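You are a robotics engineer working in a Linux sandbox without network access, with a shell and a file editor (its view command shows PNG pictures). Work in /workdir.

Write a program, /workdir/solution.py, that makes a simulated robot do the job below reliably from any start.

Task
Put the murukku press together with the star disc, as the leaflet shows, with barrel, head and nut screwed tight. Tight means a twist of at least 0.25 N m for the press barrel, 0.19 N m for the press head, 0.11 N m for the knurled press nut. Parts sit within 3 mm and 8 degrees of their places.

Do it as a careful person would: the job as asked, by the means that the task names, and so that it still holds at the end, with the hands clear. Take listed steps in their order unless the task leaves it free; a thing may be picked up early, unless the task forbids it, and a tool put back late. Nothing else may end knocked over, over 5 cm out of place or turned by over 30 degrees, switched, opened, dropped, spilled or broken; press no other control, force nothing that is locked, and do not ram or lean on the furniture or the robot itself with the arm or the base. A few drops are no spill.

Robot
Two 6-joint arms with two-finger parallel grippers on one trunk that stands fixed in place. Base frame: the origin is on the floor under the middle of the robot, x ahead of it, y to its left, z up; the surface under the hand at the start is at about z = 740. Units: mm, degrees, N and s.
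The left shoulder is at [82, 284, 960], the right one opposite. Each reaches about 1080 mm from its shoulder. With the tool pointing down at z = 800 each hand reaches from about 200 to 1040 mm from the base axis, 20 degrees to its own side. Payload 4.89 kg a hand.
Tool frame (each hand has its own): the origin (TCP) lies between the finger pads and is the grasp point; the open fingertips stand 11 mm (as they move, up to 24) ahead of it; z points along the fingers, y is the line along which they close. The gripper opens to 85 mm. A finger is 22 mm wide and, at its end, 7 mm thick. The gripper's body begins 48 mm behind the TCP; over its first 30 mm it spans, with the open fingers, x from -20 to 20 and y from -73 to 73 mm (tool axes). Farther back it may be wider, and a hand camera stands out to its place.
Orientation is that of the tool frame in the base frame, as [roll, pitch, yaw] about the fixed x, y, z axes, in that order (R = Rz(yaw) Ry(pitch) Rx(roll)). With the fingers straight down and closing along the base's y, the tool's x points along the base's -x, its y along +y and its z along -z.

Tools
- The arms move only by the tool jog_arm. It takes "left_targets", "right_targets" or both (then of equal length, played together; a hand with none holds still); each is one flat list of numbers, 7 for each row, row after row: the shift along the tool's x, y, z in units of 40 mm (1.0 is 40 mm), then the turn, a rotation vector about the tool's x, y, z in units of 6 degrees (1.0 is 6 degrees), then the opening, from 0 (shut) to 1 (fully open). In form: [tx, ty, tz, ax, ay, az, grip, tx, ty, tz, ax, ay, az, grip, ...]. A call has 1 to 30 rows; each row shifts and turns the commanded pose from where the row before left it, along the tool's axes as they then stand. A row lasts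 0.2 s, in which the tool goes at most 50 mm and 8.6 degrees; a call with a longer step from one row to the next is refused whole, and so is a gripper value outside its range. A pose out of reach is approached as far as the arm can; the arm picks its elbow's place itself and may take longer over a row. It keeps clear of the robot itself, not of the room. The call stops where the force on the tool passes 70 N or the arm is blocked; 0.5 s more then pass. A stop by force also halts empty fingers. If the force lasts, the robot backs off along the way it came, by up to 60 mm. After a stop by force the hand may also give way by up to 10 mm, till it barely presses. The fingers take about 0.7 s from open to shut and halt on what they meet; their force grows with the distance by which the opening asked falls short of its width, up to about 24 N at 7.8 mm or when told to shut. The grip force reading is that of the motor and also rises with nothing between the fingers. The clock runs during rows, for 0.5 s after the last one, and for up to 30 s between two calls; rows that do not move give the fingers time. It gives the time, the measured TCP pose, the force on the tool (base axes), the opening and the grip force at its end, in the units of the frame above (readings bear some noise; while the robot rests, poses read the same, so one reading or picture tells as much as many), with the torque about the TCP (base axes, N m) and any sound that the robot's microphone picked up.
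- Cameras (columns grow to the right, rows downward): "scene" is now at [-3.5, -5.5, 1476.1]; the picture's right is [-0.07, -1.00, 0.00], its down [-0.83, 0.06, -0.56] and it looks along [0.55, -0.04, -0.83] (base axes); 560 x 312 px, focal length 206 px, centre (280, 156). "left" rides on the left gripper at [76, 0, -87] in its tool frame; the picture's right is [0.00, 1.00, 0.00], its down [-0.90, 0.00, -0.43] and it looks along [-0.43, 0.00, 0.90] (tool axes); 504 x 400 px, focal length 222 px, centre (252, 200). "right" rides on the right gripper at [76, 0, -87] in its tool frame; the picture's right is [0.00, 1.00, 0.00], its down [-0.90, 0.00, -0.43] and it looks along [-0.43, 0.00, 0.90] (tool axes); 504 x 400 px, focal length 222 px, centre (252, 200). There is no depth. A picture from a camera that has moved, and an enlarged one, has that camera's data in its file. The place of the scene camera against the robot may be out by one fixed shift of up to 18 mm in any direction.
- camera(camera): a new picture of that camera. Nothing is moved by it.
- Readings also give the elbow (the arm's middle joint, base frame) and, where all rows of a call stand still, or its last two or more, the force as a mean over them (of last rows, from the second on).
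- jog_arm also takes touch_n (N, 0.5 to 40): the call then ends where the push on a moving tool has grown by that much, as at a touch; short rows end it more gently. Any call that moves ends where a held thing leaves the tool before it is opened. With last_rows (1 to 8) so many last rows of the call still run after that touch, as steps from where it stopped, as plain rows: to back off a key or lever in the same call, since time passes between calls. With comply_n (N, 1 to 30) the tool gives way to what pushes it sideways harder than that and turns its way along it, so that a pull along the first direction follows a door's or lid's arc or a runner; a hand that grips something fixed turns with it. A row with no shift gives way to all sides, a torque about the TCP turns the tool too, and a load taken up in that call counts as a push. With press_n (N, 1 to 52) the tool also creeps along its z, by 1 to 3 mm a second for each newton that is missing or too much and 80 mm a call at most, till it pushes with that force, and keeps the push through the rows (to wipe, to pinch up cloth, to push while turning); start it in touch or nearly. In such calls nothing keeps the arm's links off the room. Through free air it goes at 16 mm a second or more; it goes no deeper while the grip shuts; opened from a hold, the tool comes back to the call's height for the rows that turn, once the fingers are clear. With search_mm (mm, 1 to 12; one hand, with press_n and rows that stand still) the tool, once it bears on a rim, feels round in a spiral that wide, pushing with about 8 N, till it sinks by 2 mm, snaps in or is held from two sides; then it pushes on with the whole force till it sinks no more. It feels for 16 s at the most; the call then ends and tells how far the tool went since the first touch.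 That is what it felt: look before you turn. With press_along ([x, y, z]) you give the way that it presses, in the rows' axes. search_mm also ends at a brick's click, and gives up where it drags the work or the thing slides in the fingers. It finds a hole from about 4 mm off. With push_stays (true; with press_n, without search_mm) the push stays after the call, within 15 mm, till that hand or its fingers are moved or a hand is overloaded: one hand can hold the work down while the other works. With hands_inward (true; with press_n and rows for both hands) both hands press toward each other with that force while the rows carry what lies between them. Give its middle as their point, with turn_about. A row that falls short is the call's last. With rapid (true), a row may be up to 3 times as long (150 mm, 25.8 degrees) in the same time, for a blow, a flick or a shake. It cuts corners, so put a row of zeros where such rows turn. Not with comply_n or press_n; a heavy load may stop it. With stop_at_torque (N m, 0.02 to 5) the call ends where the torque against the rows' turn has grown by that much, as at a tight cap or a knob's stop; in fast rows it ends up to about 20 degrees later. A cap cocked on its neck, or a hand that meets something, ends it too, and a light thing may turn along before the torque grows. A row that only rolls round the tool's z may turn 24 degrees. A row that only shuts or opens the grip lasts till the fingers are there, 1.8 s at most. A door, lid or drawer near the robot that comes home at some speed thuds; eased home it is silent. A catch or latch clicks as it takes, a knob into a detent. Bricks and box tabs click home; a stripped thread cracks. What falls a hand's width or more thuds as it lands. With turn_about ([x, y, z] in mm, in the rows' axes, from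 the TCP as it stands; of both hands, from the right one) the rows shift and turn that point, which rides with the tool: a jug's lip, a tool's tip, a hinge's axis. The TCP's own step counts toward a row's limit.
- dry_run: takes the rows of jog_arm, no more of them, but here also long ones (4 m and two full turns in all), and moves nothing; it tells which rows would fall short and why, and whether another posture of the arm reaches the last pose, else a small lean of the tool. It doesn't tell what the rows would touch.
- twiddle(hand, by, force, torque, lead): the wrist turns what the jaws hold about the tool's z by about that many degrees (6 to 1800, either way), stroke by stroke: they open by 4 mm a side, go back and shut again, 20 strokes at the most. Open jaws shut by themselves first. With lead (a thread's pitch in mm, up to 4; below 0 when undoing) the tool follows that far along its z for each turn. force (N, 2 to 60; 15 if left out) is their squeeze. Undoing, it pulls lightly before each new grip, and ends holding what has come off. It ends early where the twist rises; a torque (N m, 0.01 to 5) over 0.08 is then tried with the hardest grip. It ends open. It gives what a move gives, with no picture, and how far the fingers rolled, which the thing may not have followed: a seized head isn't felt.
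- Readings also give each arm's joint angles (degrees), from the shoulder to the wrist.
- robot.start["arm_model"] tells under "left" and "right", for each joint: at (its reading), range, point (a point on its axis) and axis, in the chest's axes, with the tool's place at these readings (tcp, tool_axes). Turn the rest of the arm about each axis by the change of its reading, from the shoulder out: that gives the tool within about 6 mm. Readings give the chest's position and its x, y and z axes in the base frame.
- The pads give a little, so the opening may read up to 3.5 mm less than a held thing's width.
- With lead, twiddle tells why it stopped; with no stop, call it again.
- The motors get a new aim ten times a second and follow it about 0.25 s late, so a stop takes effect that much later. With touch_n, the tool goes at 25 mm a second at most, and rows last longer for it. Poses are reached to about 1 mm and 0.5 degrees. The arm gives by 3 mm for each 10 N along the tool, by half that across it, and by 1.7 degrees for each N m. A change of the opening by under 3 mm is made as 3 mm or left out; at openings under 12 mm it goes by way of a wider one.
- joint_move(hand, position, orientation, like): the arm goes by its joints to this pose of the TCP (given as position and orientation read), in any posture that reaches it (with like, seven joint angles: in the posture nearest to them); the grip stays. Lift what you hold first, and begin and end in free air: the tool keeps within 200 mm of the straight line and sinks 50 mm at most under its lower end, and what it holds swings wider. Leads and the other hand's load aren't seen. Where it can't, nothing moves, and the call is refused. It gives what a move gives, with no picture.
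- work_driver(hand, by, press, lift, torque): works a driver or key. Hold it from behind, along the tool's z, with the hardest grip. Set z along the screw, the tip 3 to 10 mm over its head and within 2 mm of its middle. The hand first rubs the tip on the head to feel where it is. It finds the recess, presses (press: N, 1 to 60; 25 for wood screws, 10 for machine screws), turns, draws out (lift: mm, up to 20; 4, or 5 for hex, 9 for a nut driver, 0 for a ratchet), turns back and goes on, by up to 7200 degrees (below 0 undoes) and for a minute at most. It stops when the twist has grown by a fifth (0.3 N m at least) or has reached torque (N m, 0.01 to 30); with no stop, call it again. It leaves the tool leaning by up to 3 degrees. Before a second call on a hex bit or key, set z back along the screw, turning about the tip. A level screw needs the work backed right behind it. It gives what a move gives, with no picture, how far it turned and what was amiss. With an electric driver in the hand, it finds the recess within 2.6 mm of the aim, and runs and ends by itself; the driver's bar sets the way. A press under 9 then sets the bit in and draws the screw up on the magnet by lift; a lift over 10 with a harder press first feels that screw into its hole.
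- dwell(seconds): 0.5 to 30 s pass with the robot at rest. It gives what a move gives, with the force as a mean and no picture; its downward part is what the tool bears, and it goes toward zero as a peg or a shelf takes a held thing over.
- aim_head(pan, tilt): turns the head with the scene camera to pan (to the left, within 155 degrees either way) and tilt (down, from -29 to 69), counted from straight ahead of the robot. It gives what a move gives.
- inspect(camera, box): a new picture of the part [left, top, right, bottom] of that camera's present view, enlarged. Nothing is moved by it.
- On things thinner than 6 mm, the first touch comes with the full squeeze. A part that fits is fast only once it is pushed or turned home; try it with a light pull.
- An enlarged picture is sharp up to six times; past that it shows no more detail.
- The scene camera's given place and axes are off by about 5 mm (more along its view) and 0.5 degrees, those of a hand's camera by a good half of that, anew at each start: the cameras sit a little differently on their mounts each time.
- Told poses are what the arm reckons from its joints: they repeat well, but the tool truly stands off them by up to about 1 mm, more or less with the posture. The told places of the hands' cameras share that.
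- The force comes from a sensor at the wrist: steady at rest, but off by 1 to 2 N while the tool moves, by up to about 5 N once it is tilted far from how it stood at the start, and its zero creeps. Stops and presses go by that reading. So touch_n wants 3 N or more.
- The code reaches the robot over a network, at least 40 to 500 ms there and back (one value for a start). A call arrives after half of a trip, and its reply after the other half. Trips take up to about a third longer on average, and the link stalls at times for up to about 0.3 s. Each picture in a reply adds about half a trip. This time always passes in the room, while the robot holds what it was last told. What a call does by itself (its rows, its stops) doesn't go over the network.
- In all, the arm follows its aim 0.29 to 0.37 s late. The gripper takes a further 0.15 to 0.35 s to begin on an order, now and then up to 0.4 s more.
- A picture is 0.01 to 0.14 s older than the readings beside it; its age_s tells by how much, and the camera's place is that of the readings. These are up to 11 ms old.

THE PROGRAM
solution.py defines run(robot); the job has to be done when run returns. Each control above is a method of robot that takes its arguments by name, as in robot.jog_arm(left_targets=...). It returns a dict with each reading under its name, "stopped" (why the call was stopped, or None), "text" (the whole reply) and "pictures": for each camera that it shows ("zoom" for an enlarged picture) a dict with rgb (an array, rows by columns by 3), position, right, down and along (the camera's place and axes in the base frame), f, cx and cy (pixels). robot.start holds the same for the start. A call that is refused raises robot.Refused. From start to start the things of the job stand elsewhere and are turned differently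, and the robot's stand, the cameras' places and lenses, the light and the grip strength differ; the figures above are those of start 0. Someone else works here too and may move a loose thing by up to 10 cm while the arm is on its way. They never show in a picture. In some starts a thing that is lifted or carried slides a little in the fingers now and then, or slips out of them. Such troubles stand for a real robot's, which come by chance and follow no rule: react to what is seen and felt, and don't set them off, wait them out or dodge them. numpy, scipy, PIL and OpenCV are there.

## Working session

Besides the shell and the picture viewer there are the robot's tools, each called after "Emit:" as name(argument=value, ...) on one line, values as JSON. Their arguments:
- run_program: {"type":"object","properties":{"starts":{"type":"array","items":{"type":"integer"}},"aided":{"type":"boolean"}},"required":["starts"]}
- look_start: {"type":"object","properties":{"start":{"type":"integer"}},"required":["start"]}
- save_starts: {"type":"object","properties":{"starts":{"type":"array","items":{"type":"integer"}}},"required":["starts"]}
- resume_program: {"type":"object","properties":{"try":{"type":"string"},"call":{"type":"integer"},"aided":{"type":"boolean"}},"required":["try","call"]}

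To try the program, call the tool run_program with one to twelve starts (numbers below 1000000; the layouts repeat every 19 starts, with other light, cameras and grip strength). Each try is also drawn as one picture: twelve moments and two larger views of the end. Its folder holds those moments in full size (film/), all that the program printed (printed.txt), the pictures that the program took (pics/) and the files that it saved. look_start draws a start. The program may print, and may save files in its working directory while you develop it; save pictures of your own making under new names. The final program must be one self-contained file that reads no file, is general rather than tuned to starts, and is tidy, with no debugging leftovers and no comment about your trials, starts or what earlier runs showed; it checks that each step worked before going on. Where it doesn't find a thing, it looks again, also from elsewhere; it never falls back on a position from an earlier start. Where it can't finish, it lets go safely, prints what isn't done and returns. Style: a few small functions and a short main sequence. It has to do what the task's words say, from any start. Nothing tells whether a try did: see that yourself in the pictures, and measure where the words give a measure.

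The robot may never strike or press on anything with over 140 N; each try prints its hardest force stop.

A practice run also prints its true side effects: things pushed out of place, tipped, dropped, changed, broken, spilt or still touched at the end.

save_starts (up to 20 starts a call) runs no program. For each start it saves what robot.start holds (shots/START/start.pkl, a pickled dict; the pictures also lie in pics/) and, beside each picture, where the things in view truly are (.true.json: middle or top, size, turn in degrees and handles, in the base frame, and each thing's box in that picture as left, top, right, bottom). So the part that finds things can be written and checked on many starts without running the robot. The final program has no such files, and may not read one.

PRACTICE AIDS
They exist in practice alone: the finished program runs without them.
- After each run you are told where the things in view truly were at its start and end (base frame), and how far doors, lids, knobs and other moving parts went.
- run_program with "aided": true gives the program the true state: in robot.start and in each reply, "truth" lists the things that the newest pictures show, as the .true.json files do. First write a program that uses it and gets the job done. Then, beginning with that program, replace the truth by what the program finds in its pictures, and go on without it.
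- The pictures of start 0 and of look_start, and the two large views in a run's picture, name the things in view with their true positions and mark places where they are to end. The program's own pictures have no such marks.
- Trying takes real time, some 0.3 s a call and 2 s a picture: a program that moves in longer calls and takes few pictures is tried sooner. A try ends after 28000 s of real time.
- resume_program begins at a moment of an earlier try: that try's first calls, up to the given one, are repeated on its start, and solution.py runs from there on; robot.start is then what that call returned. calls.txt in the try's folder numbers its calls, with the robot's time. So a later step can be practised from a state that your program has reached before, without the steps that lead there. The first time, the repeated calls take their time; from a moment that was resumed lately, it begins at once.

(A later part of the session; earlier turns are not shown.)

```bash
cd /workdir && cat dev/hands.py dev/steps.py
```

```text
# ---------------------------------------------------------------- handling

Hold = namedtuple("Hold", "height depth width leans")
Hold.__doc__ = "A grip on a part's axis: the height on it, how far the fingertips pass it, the width, the hand's leans."

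ANY_LEAN = (0, 15, -15, 25, -25, 35, -35)
TOP_HOLDS = {RING: Hold(12, 4, 57, ANY_LEAN), DISC: Hold(1, 3, 47, (0, 8, -8)), BARREL: Hold(78, 12, 48, (0,)),
             PISTON: Hold(25, 5, 16, (0,)), HEAD: Hold(62, 6, 22, ANY_LEAN), CRANK: Hold(7, 4.5, 21.6, ANY_LEAN),
             WASHER: Hold(1, 3, 18, (0,)), NUT: Hold(9, 4.5, 22, ANY_LEAN), GRIP: Hold(20, 6, 17.5, ANY_LEAN)}
SIDE_HOLDS = {BARREL: Hold(66, 12, 48, (-60, -70, -50, 60, 70)), HEAD: Hold(8, 8, 57, (-65, -75, -58, 75, 85))}

# Heights of each part's foot over the table: where it enters, where it is let go, and where it ends.
Fit = namedtuple("Fit", "entry stop seat")
FITS = {DISC: Fit(20, 20, 4), BARREL: Fit(18, 12, 6), PISTON: Fit(96, 71, 6), HEAD: Fit(96, 90, 84),
        CRANK: Fit(174, 150, 150), WASHER: Fit(174, 164, 162), NUT: Fit(174, 171, 164), GRIP: Fit(188, 162, 162)}
PIN = np.array([51.7, 0, 0])


def hold_pose(hold, azimuth, lean):
    return back(pose(hold.height * UP, tool(azimuth, lean)), fingertip(hold.width) - hold.depth)


def grasps(part, T, towards):
    """The ways to take a part as it lies: cost, hand pose, the part's pose, and the hold."""
    hold = (TOP_HOLDS if tilt(T) < 45 and not np.any(towards) else SIDE_HOLDS).get(part)
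    if hold is None:
        raise Trouble(f"the {part.name} has fallen over")
    ends = [T, T @ pose(90 * UP, turn(Y, 180))] if hold is SIDE_HOLDS[BARREL] else [T]
    tips, floor = box_points(hand_boxes(hold.width)[:2]), apply(T, part.points)[:, 2].min() - 5
    for end, (rank, lean), azimuth in product(ends, enumerate(hold.leans), range(0, 360, 180 if part is CRANK else 15)):
        hand = end @ hold_pose(hold, azimuth, lean)
        if end[:3, 2] @ towards >= 0 and apply(hand, tips)[..., 2].min() > floor + 5 * (hold.width > 47):
            yield 5 * rank + 15 * (part is CRANK and azimuth == 0), hand, end, hold


def way_in(hand):
    return [hand, moved(hand, 30 * UP), back(hand, 40), moved(back(hand, 40), 35 * UP)]


def close_in(arm, goal, width):
    """Bring the open fingers to a part from just behind it, feeling the way, and grip it."""
    if not arm.go(back(goal, 9), 3, touch_n=4) and not arm.go(goal, 1.5, touch_n=4):
        return arm.grip(width)
    if (goal - arm.pose)[:3, 3] @ goal[:3, 2] > 7:
        raise Trouble(f"the {arm.side} hand met something on its way in")
    return arm.grip(width, press_n=3)


def pick(bench, arm, part, towards=np.zeros(3)):
    """Take a loose part and lift it clear; tells whether it stood upright.

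    Given a direction, it is taken from the side by the end that points that way."""
    pictures = bench.look(arm, part)
    options = list(grasps(part, bench.places[part], towards))
    opening = min(options[0][3].width + (24 if part is RING else 16), 85)
    hand, T, hold = bench.choose(arm, options, opening, way_in, [part])
    arm.open(opening)
    bench.travel(arm, back(hand, 35))
    middle = apply(T, part.middle)
    pictures.append(arm.close_up(middle, part.size + 12))
    others = bench.neighbours(part, middle)
    seen, _ = fit(part, T, pictures, [2] * 6, others, 1.2)
    if fit(part, seen, pictures[-1:], [1] * 6, others, 1.2)[1] < 0.18:
        raise Trouble(f"the {part.name} has been moved")
    close_in(arm, moved(hand, apply(seen, hold.height * UP) - apply(T, hold.height * UP)), hold.width)
    arm.part, arm.in_hand, arm.taken_at = part, np.linalg.inv(arm.pose) @ seen, arm.pose
    arm.in_hand[1, 3] -= apply(arm.in_hand, hold.height * UP)[1]
    del bench.places[part]
    arm.go(moved(arm.pose, 30 * UP), 10)
    return tilt(T) < 45


def sight_part(arm):
    """Correct the pose of the carried part in the hand from a picture."""
    part, hand = arm.part, arm.pose
    picture = arm.close_up(apply(hand @ arm.in_hand, part.middle), part.size + 12)
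    T, support = fit(part, hand @ arm.in_hand, [picture], [2, 1, 1, 1, 3, 1], reach=2, axes=hand[:3, :3])
    if support < 0.15:
        raise Trouble(f"the {part.name} has shifted in the fingers")
    arm.in_hand = np.linalg.inv(hand) @ T


def release(arm, spare=12):
    """Open the fingers and draw them back."""
    arm.open(max(arm.width, arm.read("opening") + spare * (arm.width == 0)))
    arm.go(back(arm.pose, 40), 10)


def set_down(bench, arm, hand):
    """Lower the carried part by touch onto what lies under this pose of the hand, and let go."""
    part = arm.part
    bench.travel(arm, moved(hand, 30 * UP))
    if not arm.go(moved(hand, 10 * UP), 3, touch_n=4):
        arm.go(moved(hand, -8 * UP), 1, touch_n=3)
    bench.places[part] = arm.pose @ arm.in_hand
    release(arm)


def put(bench, arm, spots, slants):
    """Put the carried part on the freest of these spots on the table, at the least of these slants that leaves room."""
    points, part, options = bench.obstacles(arm), arm.part, []
    for spot, slant, sign, yaw in product(spots, slants, (1, -1), range(0, 360, 30)):
        room = np.linalg.norm((points - spot)[points[:, 2] < TABLE + 100, :2], axis=1).min()
        T = pose(R=turn(UP, yaw) @ turn(arm.in_hand[1, :3], sign * slant)) @ pose(-part.middle)
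        if room > 55 or len(spots) == 1:
            options.append((max(80 - room, 0) + 2 * slant,
                            moved(T, spot - UP * apply(T, part.points)[:, 2].min()) @ np.linalg.inv(arm.in_hand)))
    set_down(bench, arm, *bench.choose(arm, options, arm.read("opening") + 12, way_in))
    if max(slants) < 45:
        bench.places[part] = pose(bench.places[part][:3, 3] * [1, 1, 0] + TABLE * UP)


def put_aside(bench, arm, slants=None):
    """Put the carried part beside the press; unless told otherwise, so that it comes to stand upright."""
    bench.park(bench.other(arm))
    spots = [bench.site + turn(UP, angle) @ X * 100 for angle in (0, -30, -60, -90, -120, -150, 180)]
    put(bench, arm, spots, slants or ((0, 15, 25, 32) if arm.part is HEAD else (0, 10)))


def turn_over(bench, arm):
    """Lay the standing barrel down, take it by its other end and stand it up again."""
    pick(bench, arm, BARREL, UP)
    put_aside(bench, arm, [90])
    pick(bench, arm, BARREL, -bench.places[BARREL][:3, 2])
    put_aside(bench, arm)


def seat(bench, part):
    """The point on the table under a part's place in the press."""
    return apply(bench.places[CRANK], PIN) * [1, 1, 0] + TABLE * UP if part is GRIP else bench.site


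def placing(bench, arm, part):
    """How to turn the carried part, upright, so that the hand has room over its place."""
    def swept(hand):
        return [hand, moved(hand, (FITS[part].entry - FITS[part].stop + 30) * UP)]

    options = []
    for yaw in range(0, 360, 15):
        T = pose(seat(bench, part) + FITS[part].stop * UP, turn(UP, yaw))
        options.append((-30 * arm.sign * T[1, 0] * (part is CRANK), T @ np.linalg.inv(arm.in_hand), T[:3, :3]))
    return bench.choose(arm, options, arm.read("opening") + 12, swept, bench.fitted)[1]


def insert(bench, arm, part):
    """Lower the carried part into its place by sight and touch, trying a little to the side where it catches.

    Returns the height that its foot came to, and how it is turned."""
    entry, stop, _ = FITS[part]
    R = placing(bench, arm, part)

    def aim(height, offset=(0, 0)):
        return pose(seat(bench, part) + [*offset, height], R) @ np.linalg.inv(arm.in_hand)

    def sight():
        sight_part(arm)
        bench.sight_press(arm, entry - 15)
        if part is GRIP:
            sight_crank(bench, arm)

    bench.travel(arm, aim(entry + 30))
    sight()
    for offset in [(0, 0), (0, 0), *(turn(UP, 137.5 * k)[:2, 0] * (0.7 + 0.12 * k) for k in range(10))]:
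        arm.go(aim(entry + 9), 10)
        sight()
        arm.go(aim(entry + 6, offset))
        arm.go(aim(entry + 3, offset))
        arm.go(aim(stop - (0 if part is PISTON else 6), offset), 1, touch_n=3)
        height = (arm.pose @ arm.in_hand)[2, 3] - TABLE
        if height < max(stop + 1.5, entry - 4) + 1.5 * (part is DISC):
            return height, R
    raise Trouble(f"the {part.name} does not go into its place")


def sight_crank(bench, arm):
    """Correct the crank's pose from a picture, as it turns about the spindle."""
    carried = [apply(arm.pose @ arm.in_hand, arm.part.points)] if arm.part else []
    T = bench.places[CRANK]
    picture = arm.close_up(apply(T, CRANK.middle), 50, carried)
    others = [(part, bench.places[part]) for part in (HEAD, NUT) if part in bench.fitted]
    bench.places[CRANK], support = fit(CRANK, T, [picture], [1.5, 1.5, 0.5, 1, 1, 3], others)
    if support < 0.15:
        raise Trouble("the crank is not where it was")


def sits(bench, arm, part):
    """Whether two pictures show a part where it should sit."""
    T, top = bench.places[part], max(apply(bench.places[thing], thing.points)[:, 2].max() for thing in bench.fitted)
    arm.open(85)
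    pictures = []
    for _ in bench.viewpoints(arm, apply(T, part.middle), top, 76 if part is PISTON else 25):
        bench.sight_press(arm, min(T[2, 3] - TABLE + part.middle[2], 110))
        pictures.append(arm.close_up(bench.middle(part), part.size + 12))
    T = bench.places[part]
    seen, support = fit(part, T, pictures, [1, 1, 3, 5, 5, 5], bench.neighbours(part, T[:3, 3]))
    bench.places[part] = seen if part is CRANK else T
    return support > 0.12 and np.linalg.norm(apply(seen - T, part.middle)) < 3.5 and tilt(seen) < 10


# ---------------------------------------------------------------- screwing

# The twist aimed at, the push and the most strokes of the running in, how the other hand holds the press
# (heights from the table), and the hold for the last turn.
Thread = namedtuple("Thread", "aim push strokes steady hold")
THREADS = {BARREL: Thread(0.3, 8, 5, Hold(16.3, 9.5, 57, (62,)), Hold(88, 9, 48, (0,))),
           HEAD: Thread(0.26, 6, 5, Hold(47, 12, 48, (70,)), Hold(5, 11, 57, (-50,))),
           NUT: Thread(0.13, 4, 10, Hold(91, 11, 57, (72,)), TOP_HOLDS[NUT])}
ACROSS = 102


def steady(bench, arm, hold):
    """Take hold of the press from the arm's own side."""
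    def hand():
        return pose(bench.site) @ hold_pose(hold, -ACROSS * arm.sign, hold.leans[0])

    if arm.width:
        bench.park(bench.other(arm))
        arm.open(85)
        bench.travel(arm, back(hand(), 55))
        bench.sight_press(arm, hold.height + 10)
        close_in(arm, hand(), hold.width)


def seated(bench, part):
    return pose(bench.site + FITS[part].seat * UP)


def run_in(bench, arm, part):
    """Spin a part down its thread from above, stroke by stroke, until it resists."""
    thread, hold = THREADS[part], TOP_HOLDS[part]
    hand = hold_pose(hold, 180, 0)
    arm.open(hold.width + 14)
    bench.travel(arm, back(seated(bench, part) @ hand, 35))
    arm.roll(arm.roll_to(-165 * arm.sense), 20)
    bench.sight_press(arm, min(FITS[part].seat + hold.height, 110))
    for stroke in range(thread.strokes):
        arm.roll(arm.roll_to(-165 * arm.sense), 20)
        goal = seated(bench, part) @ hold_pose(hold, bearing(arm.pose[:3, 0]), 0)
        if stroke:
            arm.go(goal)
            arm.grip(hold.width)
        else:
            close_in(arm, goal, hold.width)
        stopped = arm.roll(330, 12, press_n=thread.push, stop_at_torque=0.08)
        arm.open(hold.width + 14)
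        if stopped:
            break
    bench.places[part] = seated(bench, part)
    release(arm)


def tighten(bench, arm, part):
    """Turn a part in small steps until the wrist twice measures a twist well over the one asked for."""
    thread = THREADS[part]
    hold, azimuth = thread.hold, ACROSS * arm.sign + 20
    arm.open(hold.width + 16)
    bench.travel(arm, back(seated(bench, part) @ hold_pose(hold, azimuth, hold.leans[0]), 40))
    bench.sight_press(arm, min(FITS[part].seat + hold.height, 110))
    zero = np.mean([arm.go(arm.pose) or arm.twist(bench.site) for _ in range(4)])
    for _ in range(4):
        close_in(arm, seated(bench, part) @ hold_pose(hold, azimuth, hold.leans[0]), hold.width)
        twists = [-np.inf]
        while len(twists) < 24 and min(twists[-2:]) < thread.aim:
            arm.swing(bench.site, -UP, 2, 1)
            twists.append(arm.twist(bench.site) - zero)
        arm.open(hold.width + 16)
        if min(twists[-2:]) >= thread.aim:
            return release(arm)
        arm.swing(bench.site, UP, (azimuth - bearing(arm.pose[:3, 0]) + 180) % 360 - 180, 8)
    raise Trouble(f"the {part.name} does not come tight")


# ---------------------------------------------------------------- the job

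def calibrate_hand(bench, arm):
    """Measure how a hand's camera sits, from pictures of the ring taken with the hand turned three ways."""
    pictures = []
    bench.park(bench.other(arm))
    arm.open(85)
    for azimuth, height, aside in (190, 60, 0), (190, 100, -50), (100, 60, 0), (100, 100, 50), (280, 60, 0), (280, 100, 50):
        bench.travel(arm, pose(bench.site + height * UP, tool(azimuth * arm.sign)) @ pose(aside * Y))
        pictures.append(arm.close_up(bench.site + 9 * UP, 55))
    score, T = search(RING, pictures[:1], bench.site, 18, 2, [TABLE])
    if score < 0.2:
        raise Trouble("the ring is not where it was put")
    error, T = calibrate(RING, pose(T[:3, 3] * [1, 1, 0] + TABLE * UP), pictures)
    if min(merit(RING, T, [picture]) for picture in pictures) < 0.15:
        raise Trouble("the pictures of the ring disagree")
    arm.error = error
    bench.shift_press(T[:3, 3] - bench.site)


def set_ring(bench, ring):
    """Stand the ring in the open between the two hands, and use it to check their cameras."""
    bench.fitted.clear()
    if DISC not in bench.places:
        bench.survey()
    if DISC not in bench.places:
        raise Trouble("the star disc is nowhere to be seen")
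    bench.site = bench.middle(DISC) * [1, 1, 0] + [130, -250, TABLE]
    arm, other = bench.roles(ring)
    pick(bench, arm, ring)
    put(bench, arm, [bench.site], [0])
    bench.fitted.append(ring)
    bench.places[ring], bench.worker = pose(bench.site), arm
    calibrate_hand(bench, arm)
    calibrate_hand(bench, other)


def check_seat(bench, part):
    """See that a part sits in its place; if it doesn't, it counts as loose again."""
    if not (sits(bench, bench.worker, part) or sits(bench, bench.worker, part)):
        bench.fitted.remove(part)
        raise Trouble(f"the {part.name} does not sit in its place")


def fit_part(bench, part):
    """Fetch a part, stand it up first if it lies, put it in its place and see that it sits there.

    Only one end of the barrel has the ring's thread: the other one sinks too deep, and is turned up."""
    _, stop, end = FITS[part]
    for _ in range(4):
        if part in bench.fitted:
            return check_seat(bench, part)
        arm, other = bench.roles(part)
        if part is GRIP:
            steady(bench, other, THREADS[NUT].steady)
        if not pick(bench, arm, part):
            put_aside(bench, arm)
            continue
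        height, R = insert(bench, arm, part)
        caught = part in THREADS and height > (stop + end) / 2
        bench.places[part], bench.worker = pose(seat(bench, part) + (stop if caught else end) * UP, R), arm
        release(arm, 7 if part is PISTON else 12)
        if part is BARREL and not caught:
            turn_over(bench, arm)
        else:
            bench.fitted.append(part)
    raise Trouble(f"the {part.name} does not catch the thread")


def screw(bench, part):
    """Run a part in, then tighten it while the other hand holds the press."""
    if part not in bench.fitted:
        fit_part(bench, part)
    arm, other = bench.worker, bench.other(bench.worker)
    bench.park(other)
    if part is NUT:
        steady(bench, other, THREADS[part].steady)
    run_in(bench, arm, part)
    steady(bench, other, THREADS[part].steady)
    tighten(bench, arm, part)
    release(other, 30)
    bench.park(other)
    if not sits(bench, arm, part):
        raise Trouble(f"the {part.name} is not screwed down")
    if part is NUT:
        sight_crank(bench, arm)


def free_hands(bench):
    """Put down what a hand carries, let go of what it holds, and draw it out from among the things."""
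    for arm in sorted(bench.arms, key=lambda arm: arm.part is not None):
        if arm.part and arm.call("dwell", seconds=1) and arm.read("opening") < 8:
            bench.places[arm.part] = pose(arm.pose[:3, 3] * [1, 1, 0] + TABLE * UP)
            arm.open(85)
        if arm.part in SIDE_HOLDS:
            put_aside(bench, arm)
        elif arm.part:
            set_down(bench, arm, arm.taken_at)
        elif not arm.width or gaps(bench.obstacles(arm), arm.boxes(), arm.pose).min() < 12:
            release(arm, 16)


def attempt(bench, step, part, tries=5):
    for again in range(tries):
        try:
            free_hands(bench)
            if again and bench.fitted and step is not withdraw:
                bench.find_press()
            step(bench, part)
            return True
        except Trouble as trouble:
            print(f"{step.__name__} ({part.name}): {trouble}")
    return False


def withdraw(bench, _):
    for arm in bench.arms if bench.fitted else []:
        bench.park(arm)


STEPS = [(set_ring, RING), (fit_part, DISC), (fit_part, BARREL), (screw, BARREL), (fit_part, PISTON), (fit_part, HEAD),
         (screw, HEAD), (fit_part, CRANK), (fit_part, WASHER), (fit_part, NUT), (screw, NUT), (fit_part, GRIP)]


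def run(robot):
    bench, steps = Bench(robot), list(STEPS)
    while steps and attempt(bench, *steps[0]):
        del steps[0]
    attempt(bench, withdraw, RING)
    print("Not done: " + ", ".join(f"{step.__name__} ({part.name})" for step, part in steps) if steps else "Done.")
```

```bash
cd /workdir && cat dev/geo.py dev/arm.py dev/bench.py
```

```text
from collections import namedtuple
from functools import lru_cache
from itertools import product

import cv2
import numpy as np
from scipy.ndimage import percentile_filter
from scipy.spatial.transform import Rotation

X, Y, UP = np.eye(3)
TABLE, BOARD, POST = 740.0, 748.0, 756.5
CAMERA, FRAME, FOCAL = np.array([76, 0, -87]), np.array([504, 400]), 222


class Trouble(Exception):
    """A step did not go as it should."""


# ---------------------------------------------------------------- geometry

def unit(v):
    return v / np.linalg.norm(v, axis=-1, keepdims=True)


def turn(axis, degrees=1.0):
    return Rotation.from_rotvec(np.multiply(axis, np.radians(degrees))).as_matrix()


def rotvec(R):
    return np.degrees(Rotation.from_matrix(R).as_rotvec())


def bearing(v):
    return np.degrees(np.arctan2(v[1], v[0]))


def pose(p=(0, 0, 0), R=np.eye(3)):
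    T = np.eye(4)
    T[:3, :3], T[:3, 3] = R, p
    return T


def apply(T, points):
    return points @ T[:3, :3].T + T[:3, 3]


def tilt(T):
    return np.degrees(np.arccos(np.clip(T[2, 2], -1, 1)))


def tool(azimuth, lean=0.0):
    """Tool axes with the camera towards azimuth; a positive lean points the fingers that way."""
    return turn(UP, azimuth) @ np.diag([1.0, -1.0, -1.0]) @ turn(Y, lean)


def fingertip(width):
    """How far the fingertips stand ahead of the TCP at this opening."""
    return np.sqrt(57.15 ** 2 - (width / 2 - 6) ** 2) - 32.97


def box(x, y, z):
    return np.array([[a, b, c] for a in x for b in y for c in z], float)


def in_work_area(points):
    return np.all((points[..., :2] > [130, -620]) & (points[..., :2] < [960, 500]), axis=-1)


def moved(T, shift):
    return pose(shift) @ T


# ---------------------------------------------------------------- the arms

def hand_boxes(width):
    """The hand as boxes in the tool's axes (low and high corner, mirrored in y), from the fingertips back."""
    tip, half = fingertip(width), width / 2
    return np.array([[(-11, half, tip - 37), (11, half + 7, tip)], [(-11, half, tip - 37), (11, half + 13, tip - 6)],
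                     [(-16, half, -60), (16, half + 31, tip - 36)], [(-20, 0, -100), (20, 70, -48)],
                     [(20, 0, -116), (97, 21, -81)], [(-55, 0, -122), (37, 15, -82)], [(-38, 0, -290), (38, 38, -100)]])


def box_points(boxes, count=2):
    """A grid of points in each of these boxes and in their mirror images."""
    return np.array([box(*np.linspace(low, high, count).T) * [1, side, 1] for low, high in boxes for side in (1, -1)])


def between(a, b, roll, share):
    """The pose at this share of the way from a to b, the wrist rolling by roll degrees in all."""
    swing = rotvec(a[:3, :3].T @ b[:3, :3] @ turn(UP, -roll))
    return pose(a[:3, 3] + share * (b - a)[:3, 3], a[:3, :3] @ turn(swing * share) @ turn(UP, roll * share))


def route(a, b, roll, stations, step):
    """Poses from a to b, one for each row, through stations (share of the way, height)."""
    span = np.linalg.norm((b - a)[:2, 3])
    angle = abs(roll) + np.linalg.norm(rotvec(a[:3, :3].T @ b[:3, :3] @ turn(UP, -roll)))
    poses = []
    for first, last in zip(stations, stations[1:]):
        share, rise = np.abs(np.subtract(last, first))
        rows = int(np.ceil(max(np.hypot(share * span, rise) / step, share * angle / 8.3)))
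        for share, height in np.linspace(first, last, rows + 1)[1:]:
            poses.append(between(a, b, roll, share))
            poses[-1][2, 3] = height
    return poses


def stations(a, b, lifts):
    """Up from a, across, and down to b, by these two lifts; the height changes near the higher end."""
    first, last = lifts + [a[2, 3], b[2, 3]]
    near, far = np.minimum(np.array([130, 260]) / (np.linalg.norm((b - a)[:2, 3]) + 1), 1)
    bends = (near, far) if first > last else (1 - far, 1 - near)
    return [(0, a[2, 3]), (0, first), (bends[0], first), (bends[1], last), (1, last), (1, b[2, 3])]


def gaps(points, boxes, T):
    """How far each point, and lastly the boards, lie from a hand made of these boxes."""
    local = apply(np.linalg.inv(T), points)
    local[:, 1] = np.abs(local[:, 1])
    beyond = np.maximum(boxes[:, :1] - local, local - boxes[:, 1:])
    distances = np.linalg.norm(np.maximum(beyond, 0), axis=2) + np.minimum(beyond.max(2), 0)
    return np.r_[distances.min(0), apply(T, box_points(boxes[2:]))[..., 2].min() - BOARD]


def back(T, distance):
    """A hand's pose drawn back along its fingers."""
    return T @ pose(-distance * UP)


class Arm:
    """One arm with its gripper and camera, and the part that it carries."""

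    def __init__(self, robot, readings, side):
        self.robot, self.readings, self.side, self.sign = robot, readings, side, 1 if side == "left" else -1
        self.model = {key: np.array(value, float) for key, value in robot.start["arm_model"][side].items()}
        self.sense = np.sign(self.model["axis"][6] @ self.model["tool_axes"][2])
        self.width, self.error, self.tint = 85.0, np.zeros(6), np.ones(3, np.float32)
        self.part = self.in_hand = self.taken_at = None

    def call(self, name, **arguments):
        try:
            reply = getattr(self.robot, name)(**arguments)
        except self.robot.Refused as refusal:
            raise Trouble(f"{name} was refused: {refusal}") from refusal
        self.readings.update(reply)
        return reply

    def read(self, name):
        return np.array(self.readings[f"{self.side}_{name}"], float)

    @property
    def pose(self):
        return pose(self.read("position"), Rotation.from_euler("xyz", self.read("orientation"), True).as_matrix())

    def links(self, angles):
        """The joints' places and axes, and the tool's pose, at these joint angles."""
        T, points, axes = pose(self.readings["chest position"]), [], []
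        for point, axis, change in zip(self.model["point"], self.model["axis"], angles - self.model["at"]):
            points.append(apply(T, point))
            axes.append(T[:3, :3] @ axis)
            T = T @ pose(point, turn(axis, change)) @ pose(-point)
        return np.array(points), np.array(axes), T @ pose(self.model["tcp"], self.model["tool_axes"].T)

    def solve(self, goal):
        """Joint angles for a pose, or None where it is out of reach or folds the arm onto the robot."""
        angles = np.array([0, 15, 0, 90, 105, 90, 0.0])
        for _ in range(25):
            points, axes, T = self.links(angles)
            error = np.r_[(goal - T)[:3, 3] / 300, (goal - T)[:3, 2]]
            if np.abs(error).max() < 1e-3:
                angles[6] = self.sense * bearing(goal[:3, 0] @ T[:3, :2])
                low, high = self.model["range"].T
                free = 20 < angles[3] < 157.5 and points[5, 0] > 110 and points[3:6, 2].min() > TABLE + 105
                return angles if free and np.all((1.02 * angles >= low) & (1.02 * angles <= high)) else None
            J = np.c_[np.cross(axes, T[:3, 3] - points) / 300, np.cross(axes, T[:3, 2])][:6].T
            step = np.degrees(np.linalg.solve(J.T @ J + 1e-3 * np.eye(6), J.T @ error))
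            angles[:6] += step * min(1, 20 / np.abs(step).max())
        return None

    def boxes(self):
        """The hand as boxes, with one more round the part that it carries."""
        boxes = hand_boxes(self.read("opening"))
        if not self.part:
            return boxes
        points = apply(self.in_hand, self.part.points)
        points[:, 1] = np.abs(points[:, 1])
        return np.r_[boxes, [[points.min(0) * [1, 0, 1], points.max(0)]]]

    def roll_to(self, angle):
        """The roll about the tool's z that brings the last joint to this angle."""
        return self.sense * (angle - self.read("joint angles")[6])

    def targets(self, poses):
        """The rows that lead through these poses, split into calls."""
        steps = [np.linalg.inv(a) @ b for a, b in zip([self.pose, *poses], poses)]
        rows = np.round([[*step[:3, 3] / 40, *rotvec(step[:3, :3]) / 6, self.width / 85] for step in steps], 6)
        return [{f"{self.side}_targets": rows[first:first + 30].ravel().tolist()} for first in range(0, len(rows), 30)]

    def reaches(self, goal):
        angles = self.solve(goal)
        if angles is None:
            return False
        poses = [between(self.pose, goal, self.roll_to(angles[6]), share) for share in np.linspace(0.2, 1, 5)]
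        return "no clear posture" not in self.call("dry_run", **self.targets(poses)[0])["text"]

    def follow(self, poses, **options):
        """Go through these poses, one in each row; returns why the arm stopped early, if it did."""
        for targets in self.targets(poses):
            stopped = self.call("jog_arm", **targets, **options)["stopped"]
            if self.part and (self.read("opening") < 8 or "left the tool" in (stopped or "")):
                raise Trouble(f"the {self.part.name} slipped out of the fingers")
            if stopped and not options:
                raise Trouble(f"the {self.side} arm was stopped: {stopped}")
            if stopped:
                return stopped
        return None

    def go(self, goal, step=40, **options):
        """Go straight to a pose nearby."""
        start = self.pose
        return self.follow(route(start, goal, 0, [(0, start[2, 3]), (1, goal[2, 3])], step), **options)

    def swing(self, point, axis, degrees, rate, **options):
        """Turn the hand about a line, by rate degrees in a row."""
        start, angles = self.pose, np.linspace(0, degrees, int(np.ceil(abs(degrees) / rate)) + 1)[1:]
        return self.follow([pose(point, turn(axis, angle)) @ pose(-point) @ start for angle in angles], **options)

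    def roll(self, degrees, rate, **options):
        return self.swing(self.pose[:3, 3], self.pose[:3, 2], degrees, rate, **options)

    def open(self, width, **options):
        self.part = None
        if self.width != min(width, 85):
            self.width = min(width, 85)
            self.follow([self.pose], **options)

    def grip(self, width, **options):
        self.open(0, **options)
        if not -5 < self.read("opening") - width < 2.5:
            raise Trouble(f"the {self.side} hand closed to {self.read('opening'):.0f} mm instead of {width:.0f} mm")

    def twist(self, point):
        """The torque on the hand about the upright line through a point, in N m."""
        return (self.read("ft_torque") + np.cross(self.read("position") - point, self.read("contact_force")) / 1000)[2]

    def shoot(self, window):
        return self.call("inspect", camera=self.side, box=[int(edge) for edge in window])["pictures"]["zoom"]

    def picture(self, shot, hand=None, hidden=()):
        hand = self.pose if hand is None else hand
        fingers = box_points(hand_boxes(self.read("opening"))[:4])
        return Picture(shot, hand, self.error, self.tint, [*apply(hand, fingers), *hidden])

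    def close_up(self, point, radius, hidden=()):
        """An enlarged picture of what lies within radius of a point."""
        view = turn(Y, 25.5) @ (apply(np.linalg.inv(self.pose), point) - CAMERA - self.error[:3])
        middle = np.clip(FRAME / 2 + FOCAL * np.array([view[1], -view[0]]) / view[2], 30, FRAME - 30)
        half = FRAME / FRAME[1] * max(FOCAL * radius / view[2], 34)
        return self.picture(self.shoot([*np.maximum(middle - half, 0), *np.minimum(middle + half, FRAME)]), None, hidden)


# ---------------------------------------------------------------- the table

LOOSE = [RING, DISC, HEAD, BARREL, *SPARES, PISTON, CRANK, NUT, GRIP, WASHER]
LIFTS = (0, 15, 30, 50, 75, 110, 160, 220)
WHOLE, TILES = [0, 0, 504, 400], ([0, 0, 302, 240], [202, 0, 504, 240])


def awkwardness(arm, T):
    """Hands work best from above or from their own side, with the jaws level and the camera towards the robot."""
    x, y, z = T[:3, :3].T
    return 5 * x[0] + 40 * abs(y[2]) + 30 * (1 + z[2]) + (10 * arm.sign * z[1] - 5 * z[0]) * np.hypot(*z[:2])


class Bench:
    """Both arms, and where the things on the table are known to be."""

    def __init__(self, robot):
        readings = dict(robot.start)
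        self.arms = [Arm(robot, readings, side) for side in ("left", "right")]
        self.places, self.fitted, self.site, self.worker = {}, [], None, None

    def other(self, arm):
        return self.arms[arm is self.arms[0]]

    def middle(self, part):
        return apply(self.places[part], part.middle)

    def neighbours(self, part, point):
        return [(thing, T) for thing, T in self.places.items()
                if thing is not part and np.linalg.norm(self.middle(thing) - point) < 140]

    def obstacles(self, arm, skip=()):
        other = self.other(arm)
        hand = apply(other.pose, box_points(other.boxes(), 4).reshape(-1, 3))
        return np.vstack([hand] + [apply(T, thing.cloud) for thing, T in self.places.items() if thing not in skip])

    def choose(self, arm, options, width, also=lambda T: [T], skip=()):
        """Of options (cost, hand pose, ...), the handiest one that is clear of everything and within reach."""
        points, boxes, rated = self.obstacles(arm, skip), hand_boxes(width), []
        for option in options:
            gap = min(gaps(points, boxes, T).min() for T in also(option[1]))
            if gap > 1:
                rated.append((option[0] + awkwardness(arm, option[1]) + 3 * max(12 - gap, 0), option))
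        for _, option in sorted(rated, key=lambda item: item[0]):
            if all(map(arm.reaches, also(option[1]))):
                return option[1:]
        raise Trouble(f"the {arm.side} hand has no room")

    def travel(self, arm, goal):
        """Move a hand to a pose by the lowest route that is clear of everything known."""
        start, angles, points, boxes = arm.pose, arm.solve(goal), self.obstacles(arm), arm.boxes()
        if angles is None:
            raise Trouble(f"a pose is out of the {arm.side} arm's reach")
        room = np.minimum(gaps(points, boxes, start), gaps(points, boxes, goal)) - 3
        for margin, lifts in product((20, 4), sorted(box(LIFTS, LIFTS, [0])[:, :2], key=sum)):
            poses = route(start, goal, arm.roll_to(angles[6]), stations(start, goal, lifts), 30 if arm.part else 45)
            if all(np.all(gaps(points, boxes, T) >= np.minimum(room, margin)) for T in poses):
                break
        else:
            raise Trouble(f"the {arm.side} hand has no clear way")
        arm.follow(poses)
        if np.abs(arm.pose - goal).max() > 3:
            arm.go(goal)
        if np.abs(arm.pose - goal).max() > 5:
            raise Trouble(f"the {arm.side} arm fell short")

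    def park(self, arm):
        if arm.sign * (arm.pose[1, 3] - self.site[1]) < 290 or arm.pose[2, 2] > -0.9:
            spots = [(z / 20, pose([x, self.site[1] + 310 * arm.sign, z], tool(180))) for x in (480, 540) for z in (835, 890)]
            self.travel(arm, *self.choose(arm, spots, 85))

    def roles(self, part):
        """The arm on a part's side and the other one, which gets out of its way."""
        if part not in self.places:
            self.survey()
        if part not in self.places:
            raise Trouble(f"the {part.name} is nowhere to be seen")
        arm = self.arms[bool(self.middle(part)[1] < self.site[1] - 60)]
        self.park(self.other(arm))
        return arm, self.other(arm)

    def survey(self):
        """Look over the table from above with both hands."""
        views = []
        for arm, y in zip(self.arms, (190, -230)):
            shots = []
            arm.open(85)
            for x, aside, lean in (670, 25, -12), (580, -25, -5), (480, 25, 5), (400, -25, 10):
                self.travel(arm, pose([x, y + aside, 1020], tool(180, lean)))
                shots += [(arm.shoot(tile), arm.pose) for tile in TILES]
            arm.tint = table_tint([shot for shot, _ in shots])
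            views.append([arm.picture(shot, hand) for shot, hand in shots])
        if LEAFLET not in self.places:
            self.find_leaflet(self.arms[0])
        self.update(views, 0)

    def find_leaflet(self, arm):
        self.travel(arm, pose([500, 170, 1000], tool(180, -35)))
        score, T = search(LEAFLET, [arm.picture(arm.shoot(WHOLE))], (880, 150), 200, 5, [TABLE])
        if score > 0.1:
            self.places[LEAFLET] = T

    def update(self, views, least):
        """Find anew the loose things that the pictures (a list for each hand) don't bear out where they were."""
        missing = [thing for thing in LOOSE if thing not in self.fitted and not self.still_there(thing, views)]
        known = [(thing, T) for thing, T in self.places.items() if thing not in missing]
        for thing in missing:
            found = [item for pictures in views for item in finds(thing, pictures, known, self.places.get(thing))
                     if item[0] > least]
            if found:
                self.places[thing] = max(found, key=lambda item: item[0])[1]
                known.append((thing, self.places[thing]))

    def still_there(self, thing, views):
        if thing not in self.places:
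            return False
        T = self.places[thing]
        seeing = max(([p for p in pictures if p.shows(apply(T, thing.points)) > 0.8] for pictures in views), key=len)[:2]
        if seeing:
            T, _ = fit(thing, T, seeing, [4, 4, 4, 4, 4, 4], reach=3)
            if merit(thing, T, seeing) < 0.2:
                return False
        self.places[thing] = T
        return True

    def viewpoints(self, arm, point, top, overhead=25):
        """Take a hand to two poses side by side from which its camera looks down on a point."""
        def pair(T):
            return [T @ pose(30 * side * Y) for side in (-1, 1)]

        options = []
        for azimuth, lean, rise in box((180, 135, 225, 90, 270), (0, 15, 30), (0, 40)):
            R = tool(azimuth, lean)
            spot = point - overhead * R[:, 0]
            options.append((lean / 3 + rise / 4, pose(spot + R[:, 2] * (max(830, top + 25) + rise - spot[2]) / R[2, 2], R)))
        for T in sorted(pair(*self.choose(arm, options, arm.width, pair)), key=lambda T: np.linalg.norm(T - arm.pose)):
            self.travel(arm, T)
            yield

    def look(self, arm, part):
        """Find a loose part's pose from close by, following it if it was moved; returns the pictures."""
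        arm.open(85)
        for _ in range(3):
            middle, wide, close = self.middle(part), [], []
            for _ in self.viewpoints(arm, middle, apply(self.places[part], part.points)[:, 2].max()):
                wide.append(arm.picture(arm.shoot(WHOLE)))
                close.append(arm.close_up(middle, part.size + 22))
            self.update([wide], 0.2)
            if np.linalg.norm(self.middle(part) - middle) < 14:
                step, floors = np.clip(part.size / 18, 1, 3), np.linspace(TABLE, POST, 5)
                score, T = search(part, close, self.middle(part), 9, step, floors, self.neighbours(part, middle))
                if score > 0.14:
                    self.places[part] = level(part, T)
                    return close
        del self.places[part]
        raise Trouble(f"the {part.name} is not where it was seen")

    def press(self):
        """The round parts that are fitted so far, as one part."""
        return Part("press", [piece.raised(self.places[part][2, 3] - TABLE)
                              for part in (RING, BARREL, HEAD) if part in self.fitted for piece in part.pieces], 0)

    def sight_press(self, arm, height):
        """Correct the place of the press from a picture of it at this height, taken from where the hand is."""
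        carried = [apply(arm.pose @ arm.in_hand, piece.points) for piece in arm.part.pieces] if arm.part else []
        picture = arm.close_up(self.site + height * UP, 50, carried)
        above = [(part, self.places[part]) for part in (CRANK, WASHER, NUT) if part in self.fitted]
        T, support = fit(self.press(), pose(self.site), [picture], [3, 3, 0.3, 0.1, 0.1, 0.1], above)
        if support < 0.15:
            raise Trouble("the press is not where it was")
        self.shift_press(apply(T, height * UP) - self.site)

    def find_press(self):
        """Look for the press from high above, as it may have been moved."""
        arm, press = self.worker, self.press()
        self.park(self.other(arm))
        arm.open(85)
        pictures = [arm.close_up(self.site, 170) for _ in self.viewpoints(arm, self.site, TABLE + 210)]
        score, T = search(press, pictures, self.site, 110, 2.5, [TABLE])
        if score < 0.1:
            raise Trouble("the press is nowhere to be seen")
        self.shift_press(apply(T, press.middle) - self.site)

    def shift_press(self, shift):
        self.site = self.site + shift * [1, 1, 0]
        self.places.update({part: moved(self.places[part], shift * [1, 1, 0]) for part in self.fitted})
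```

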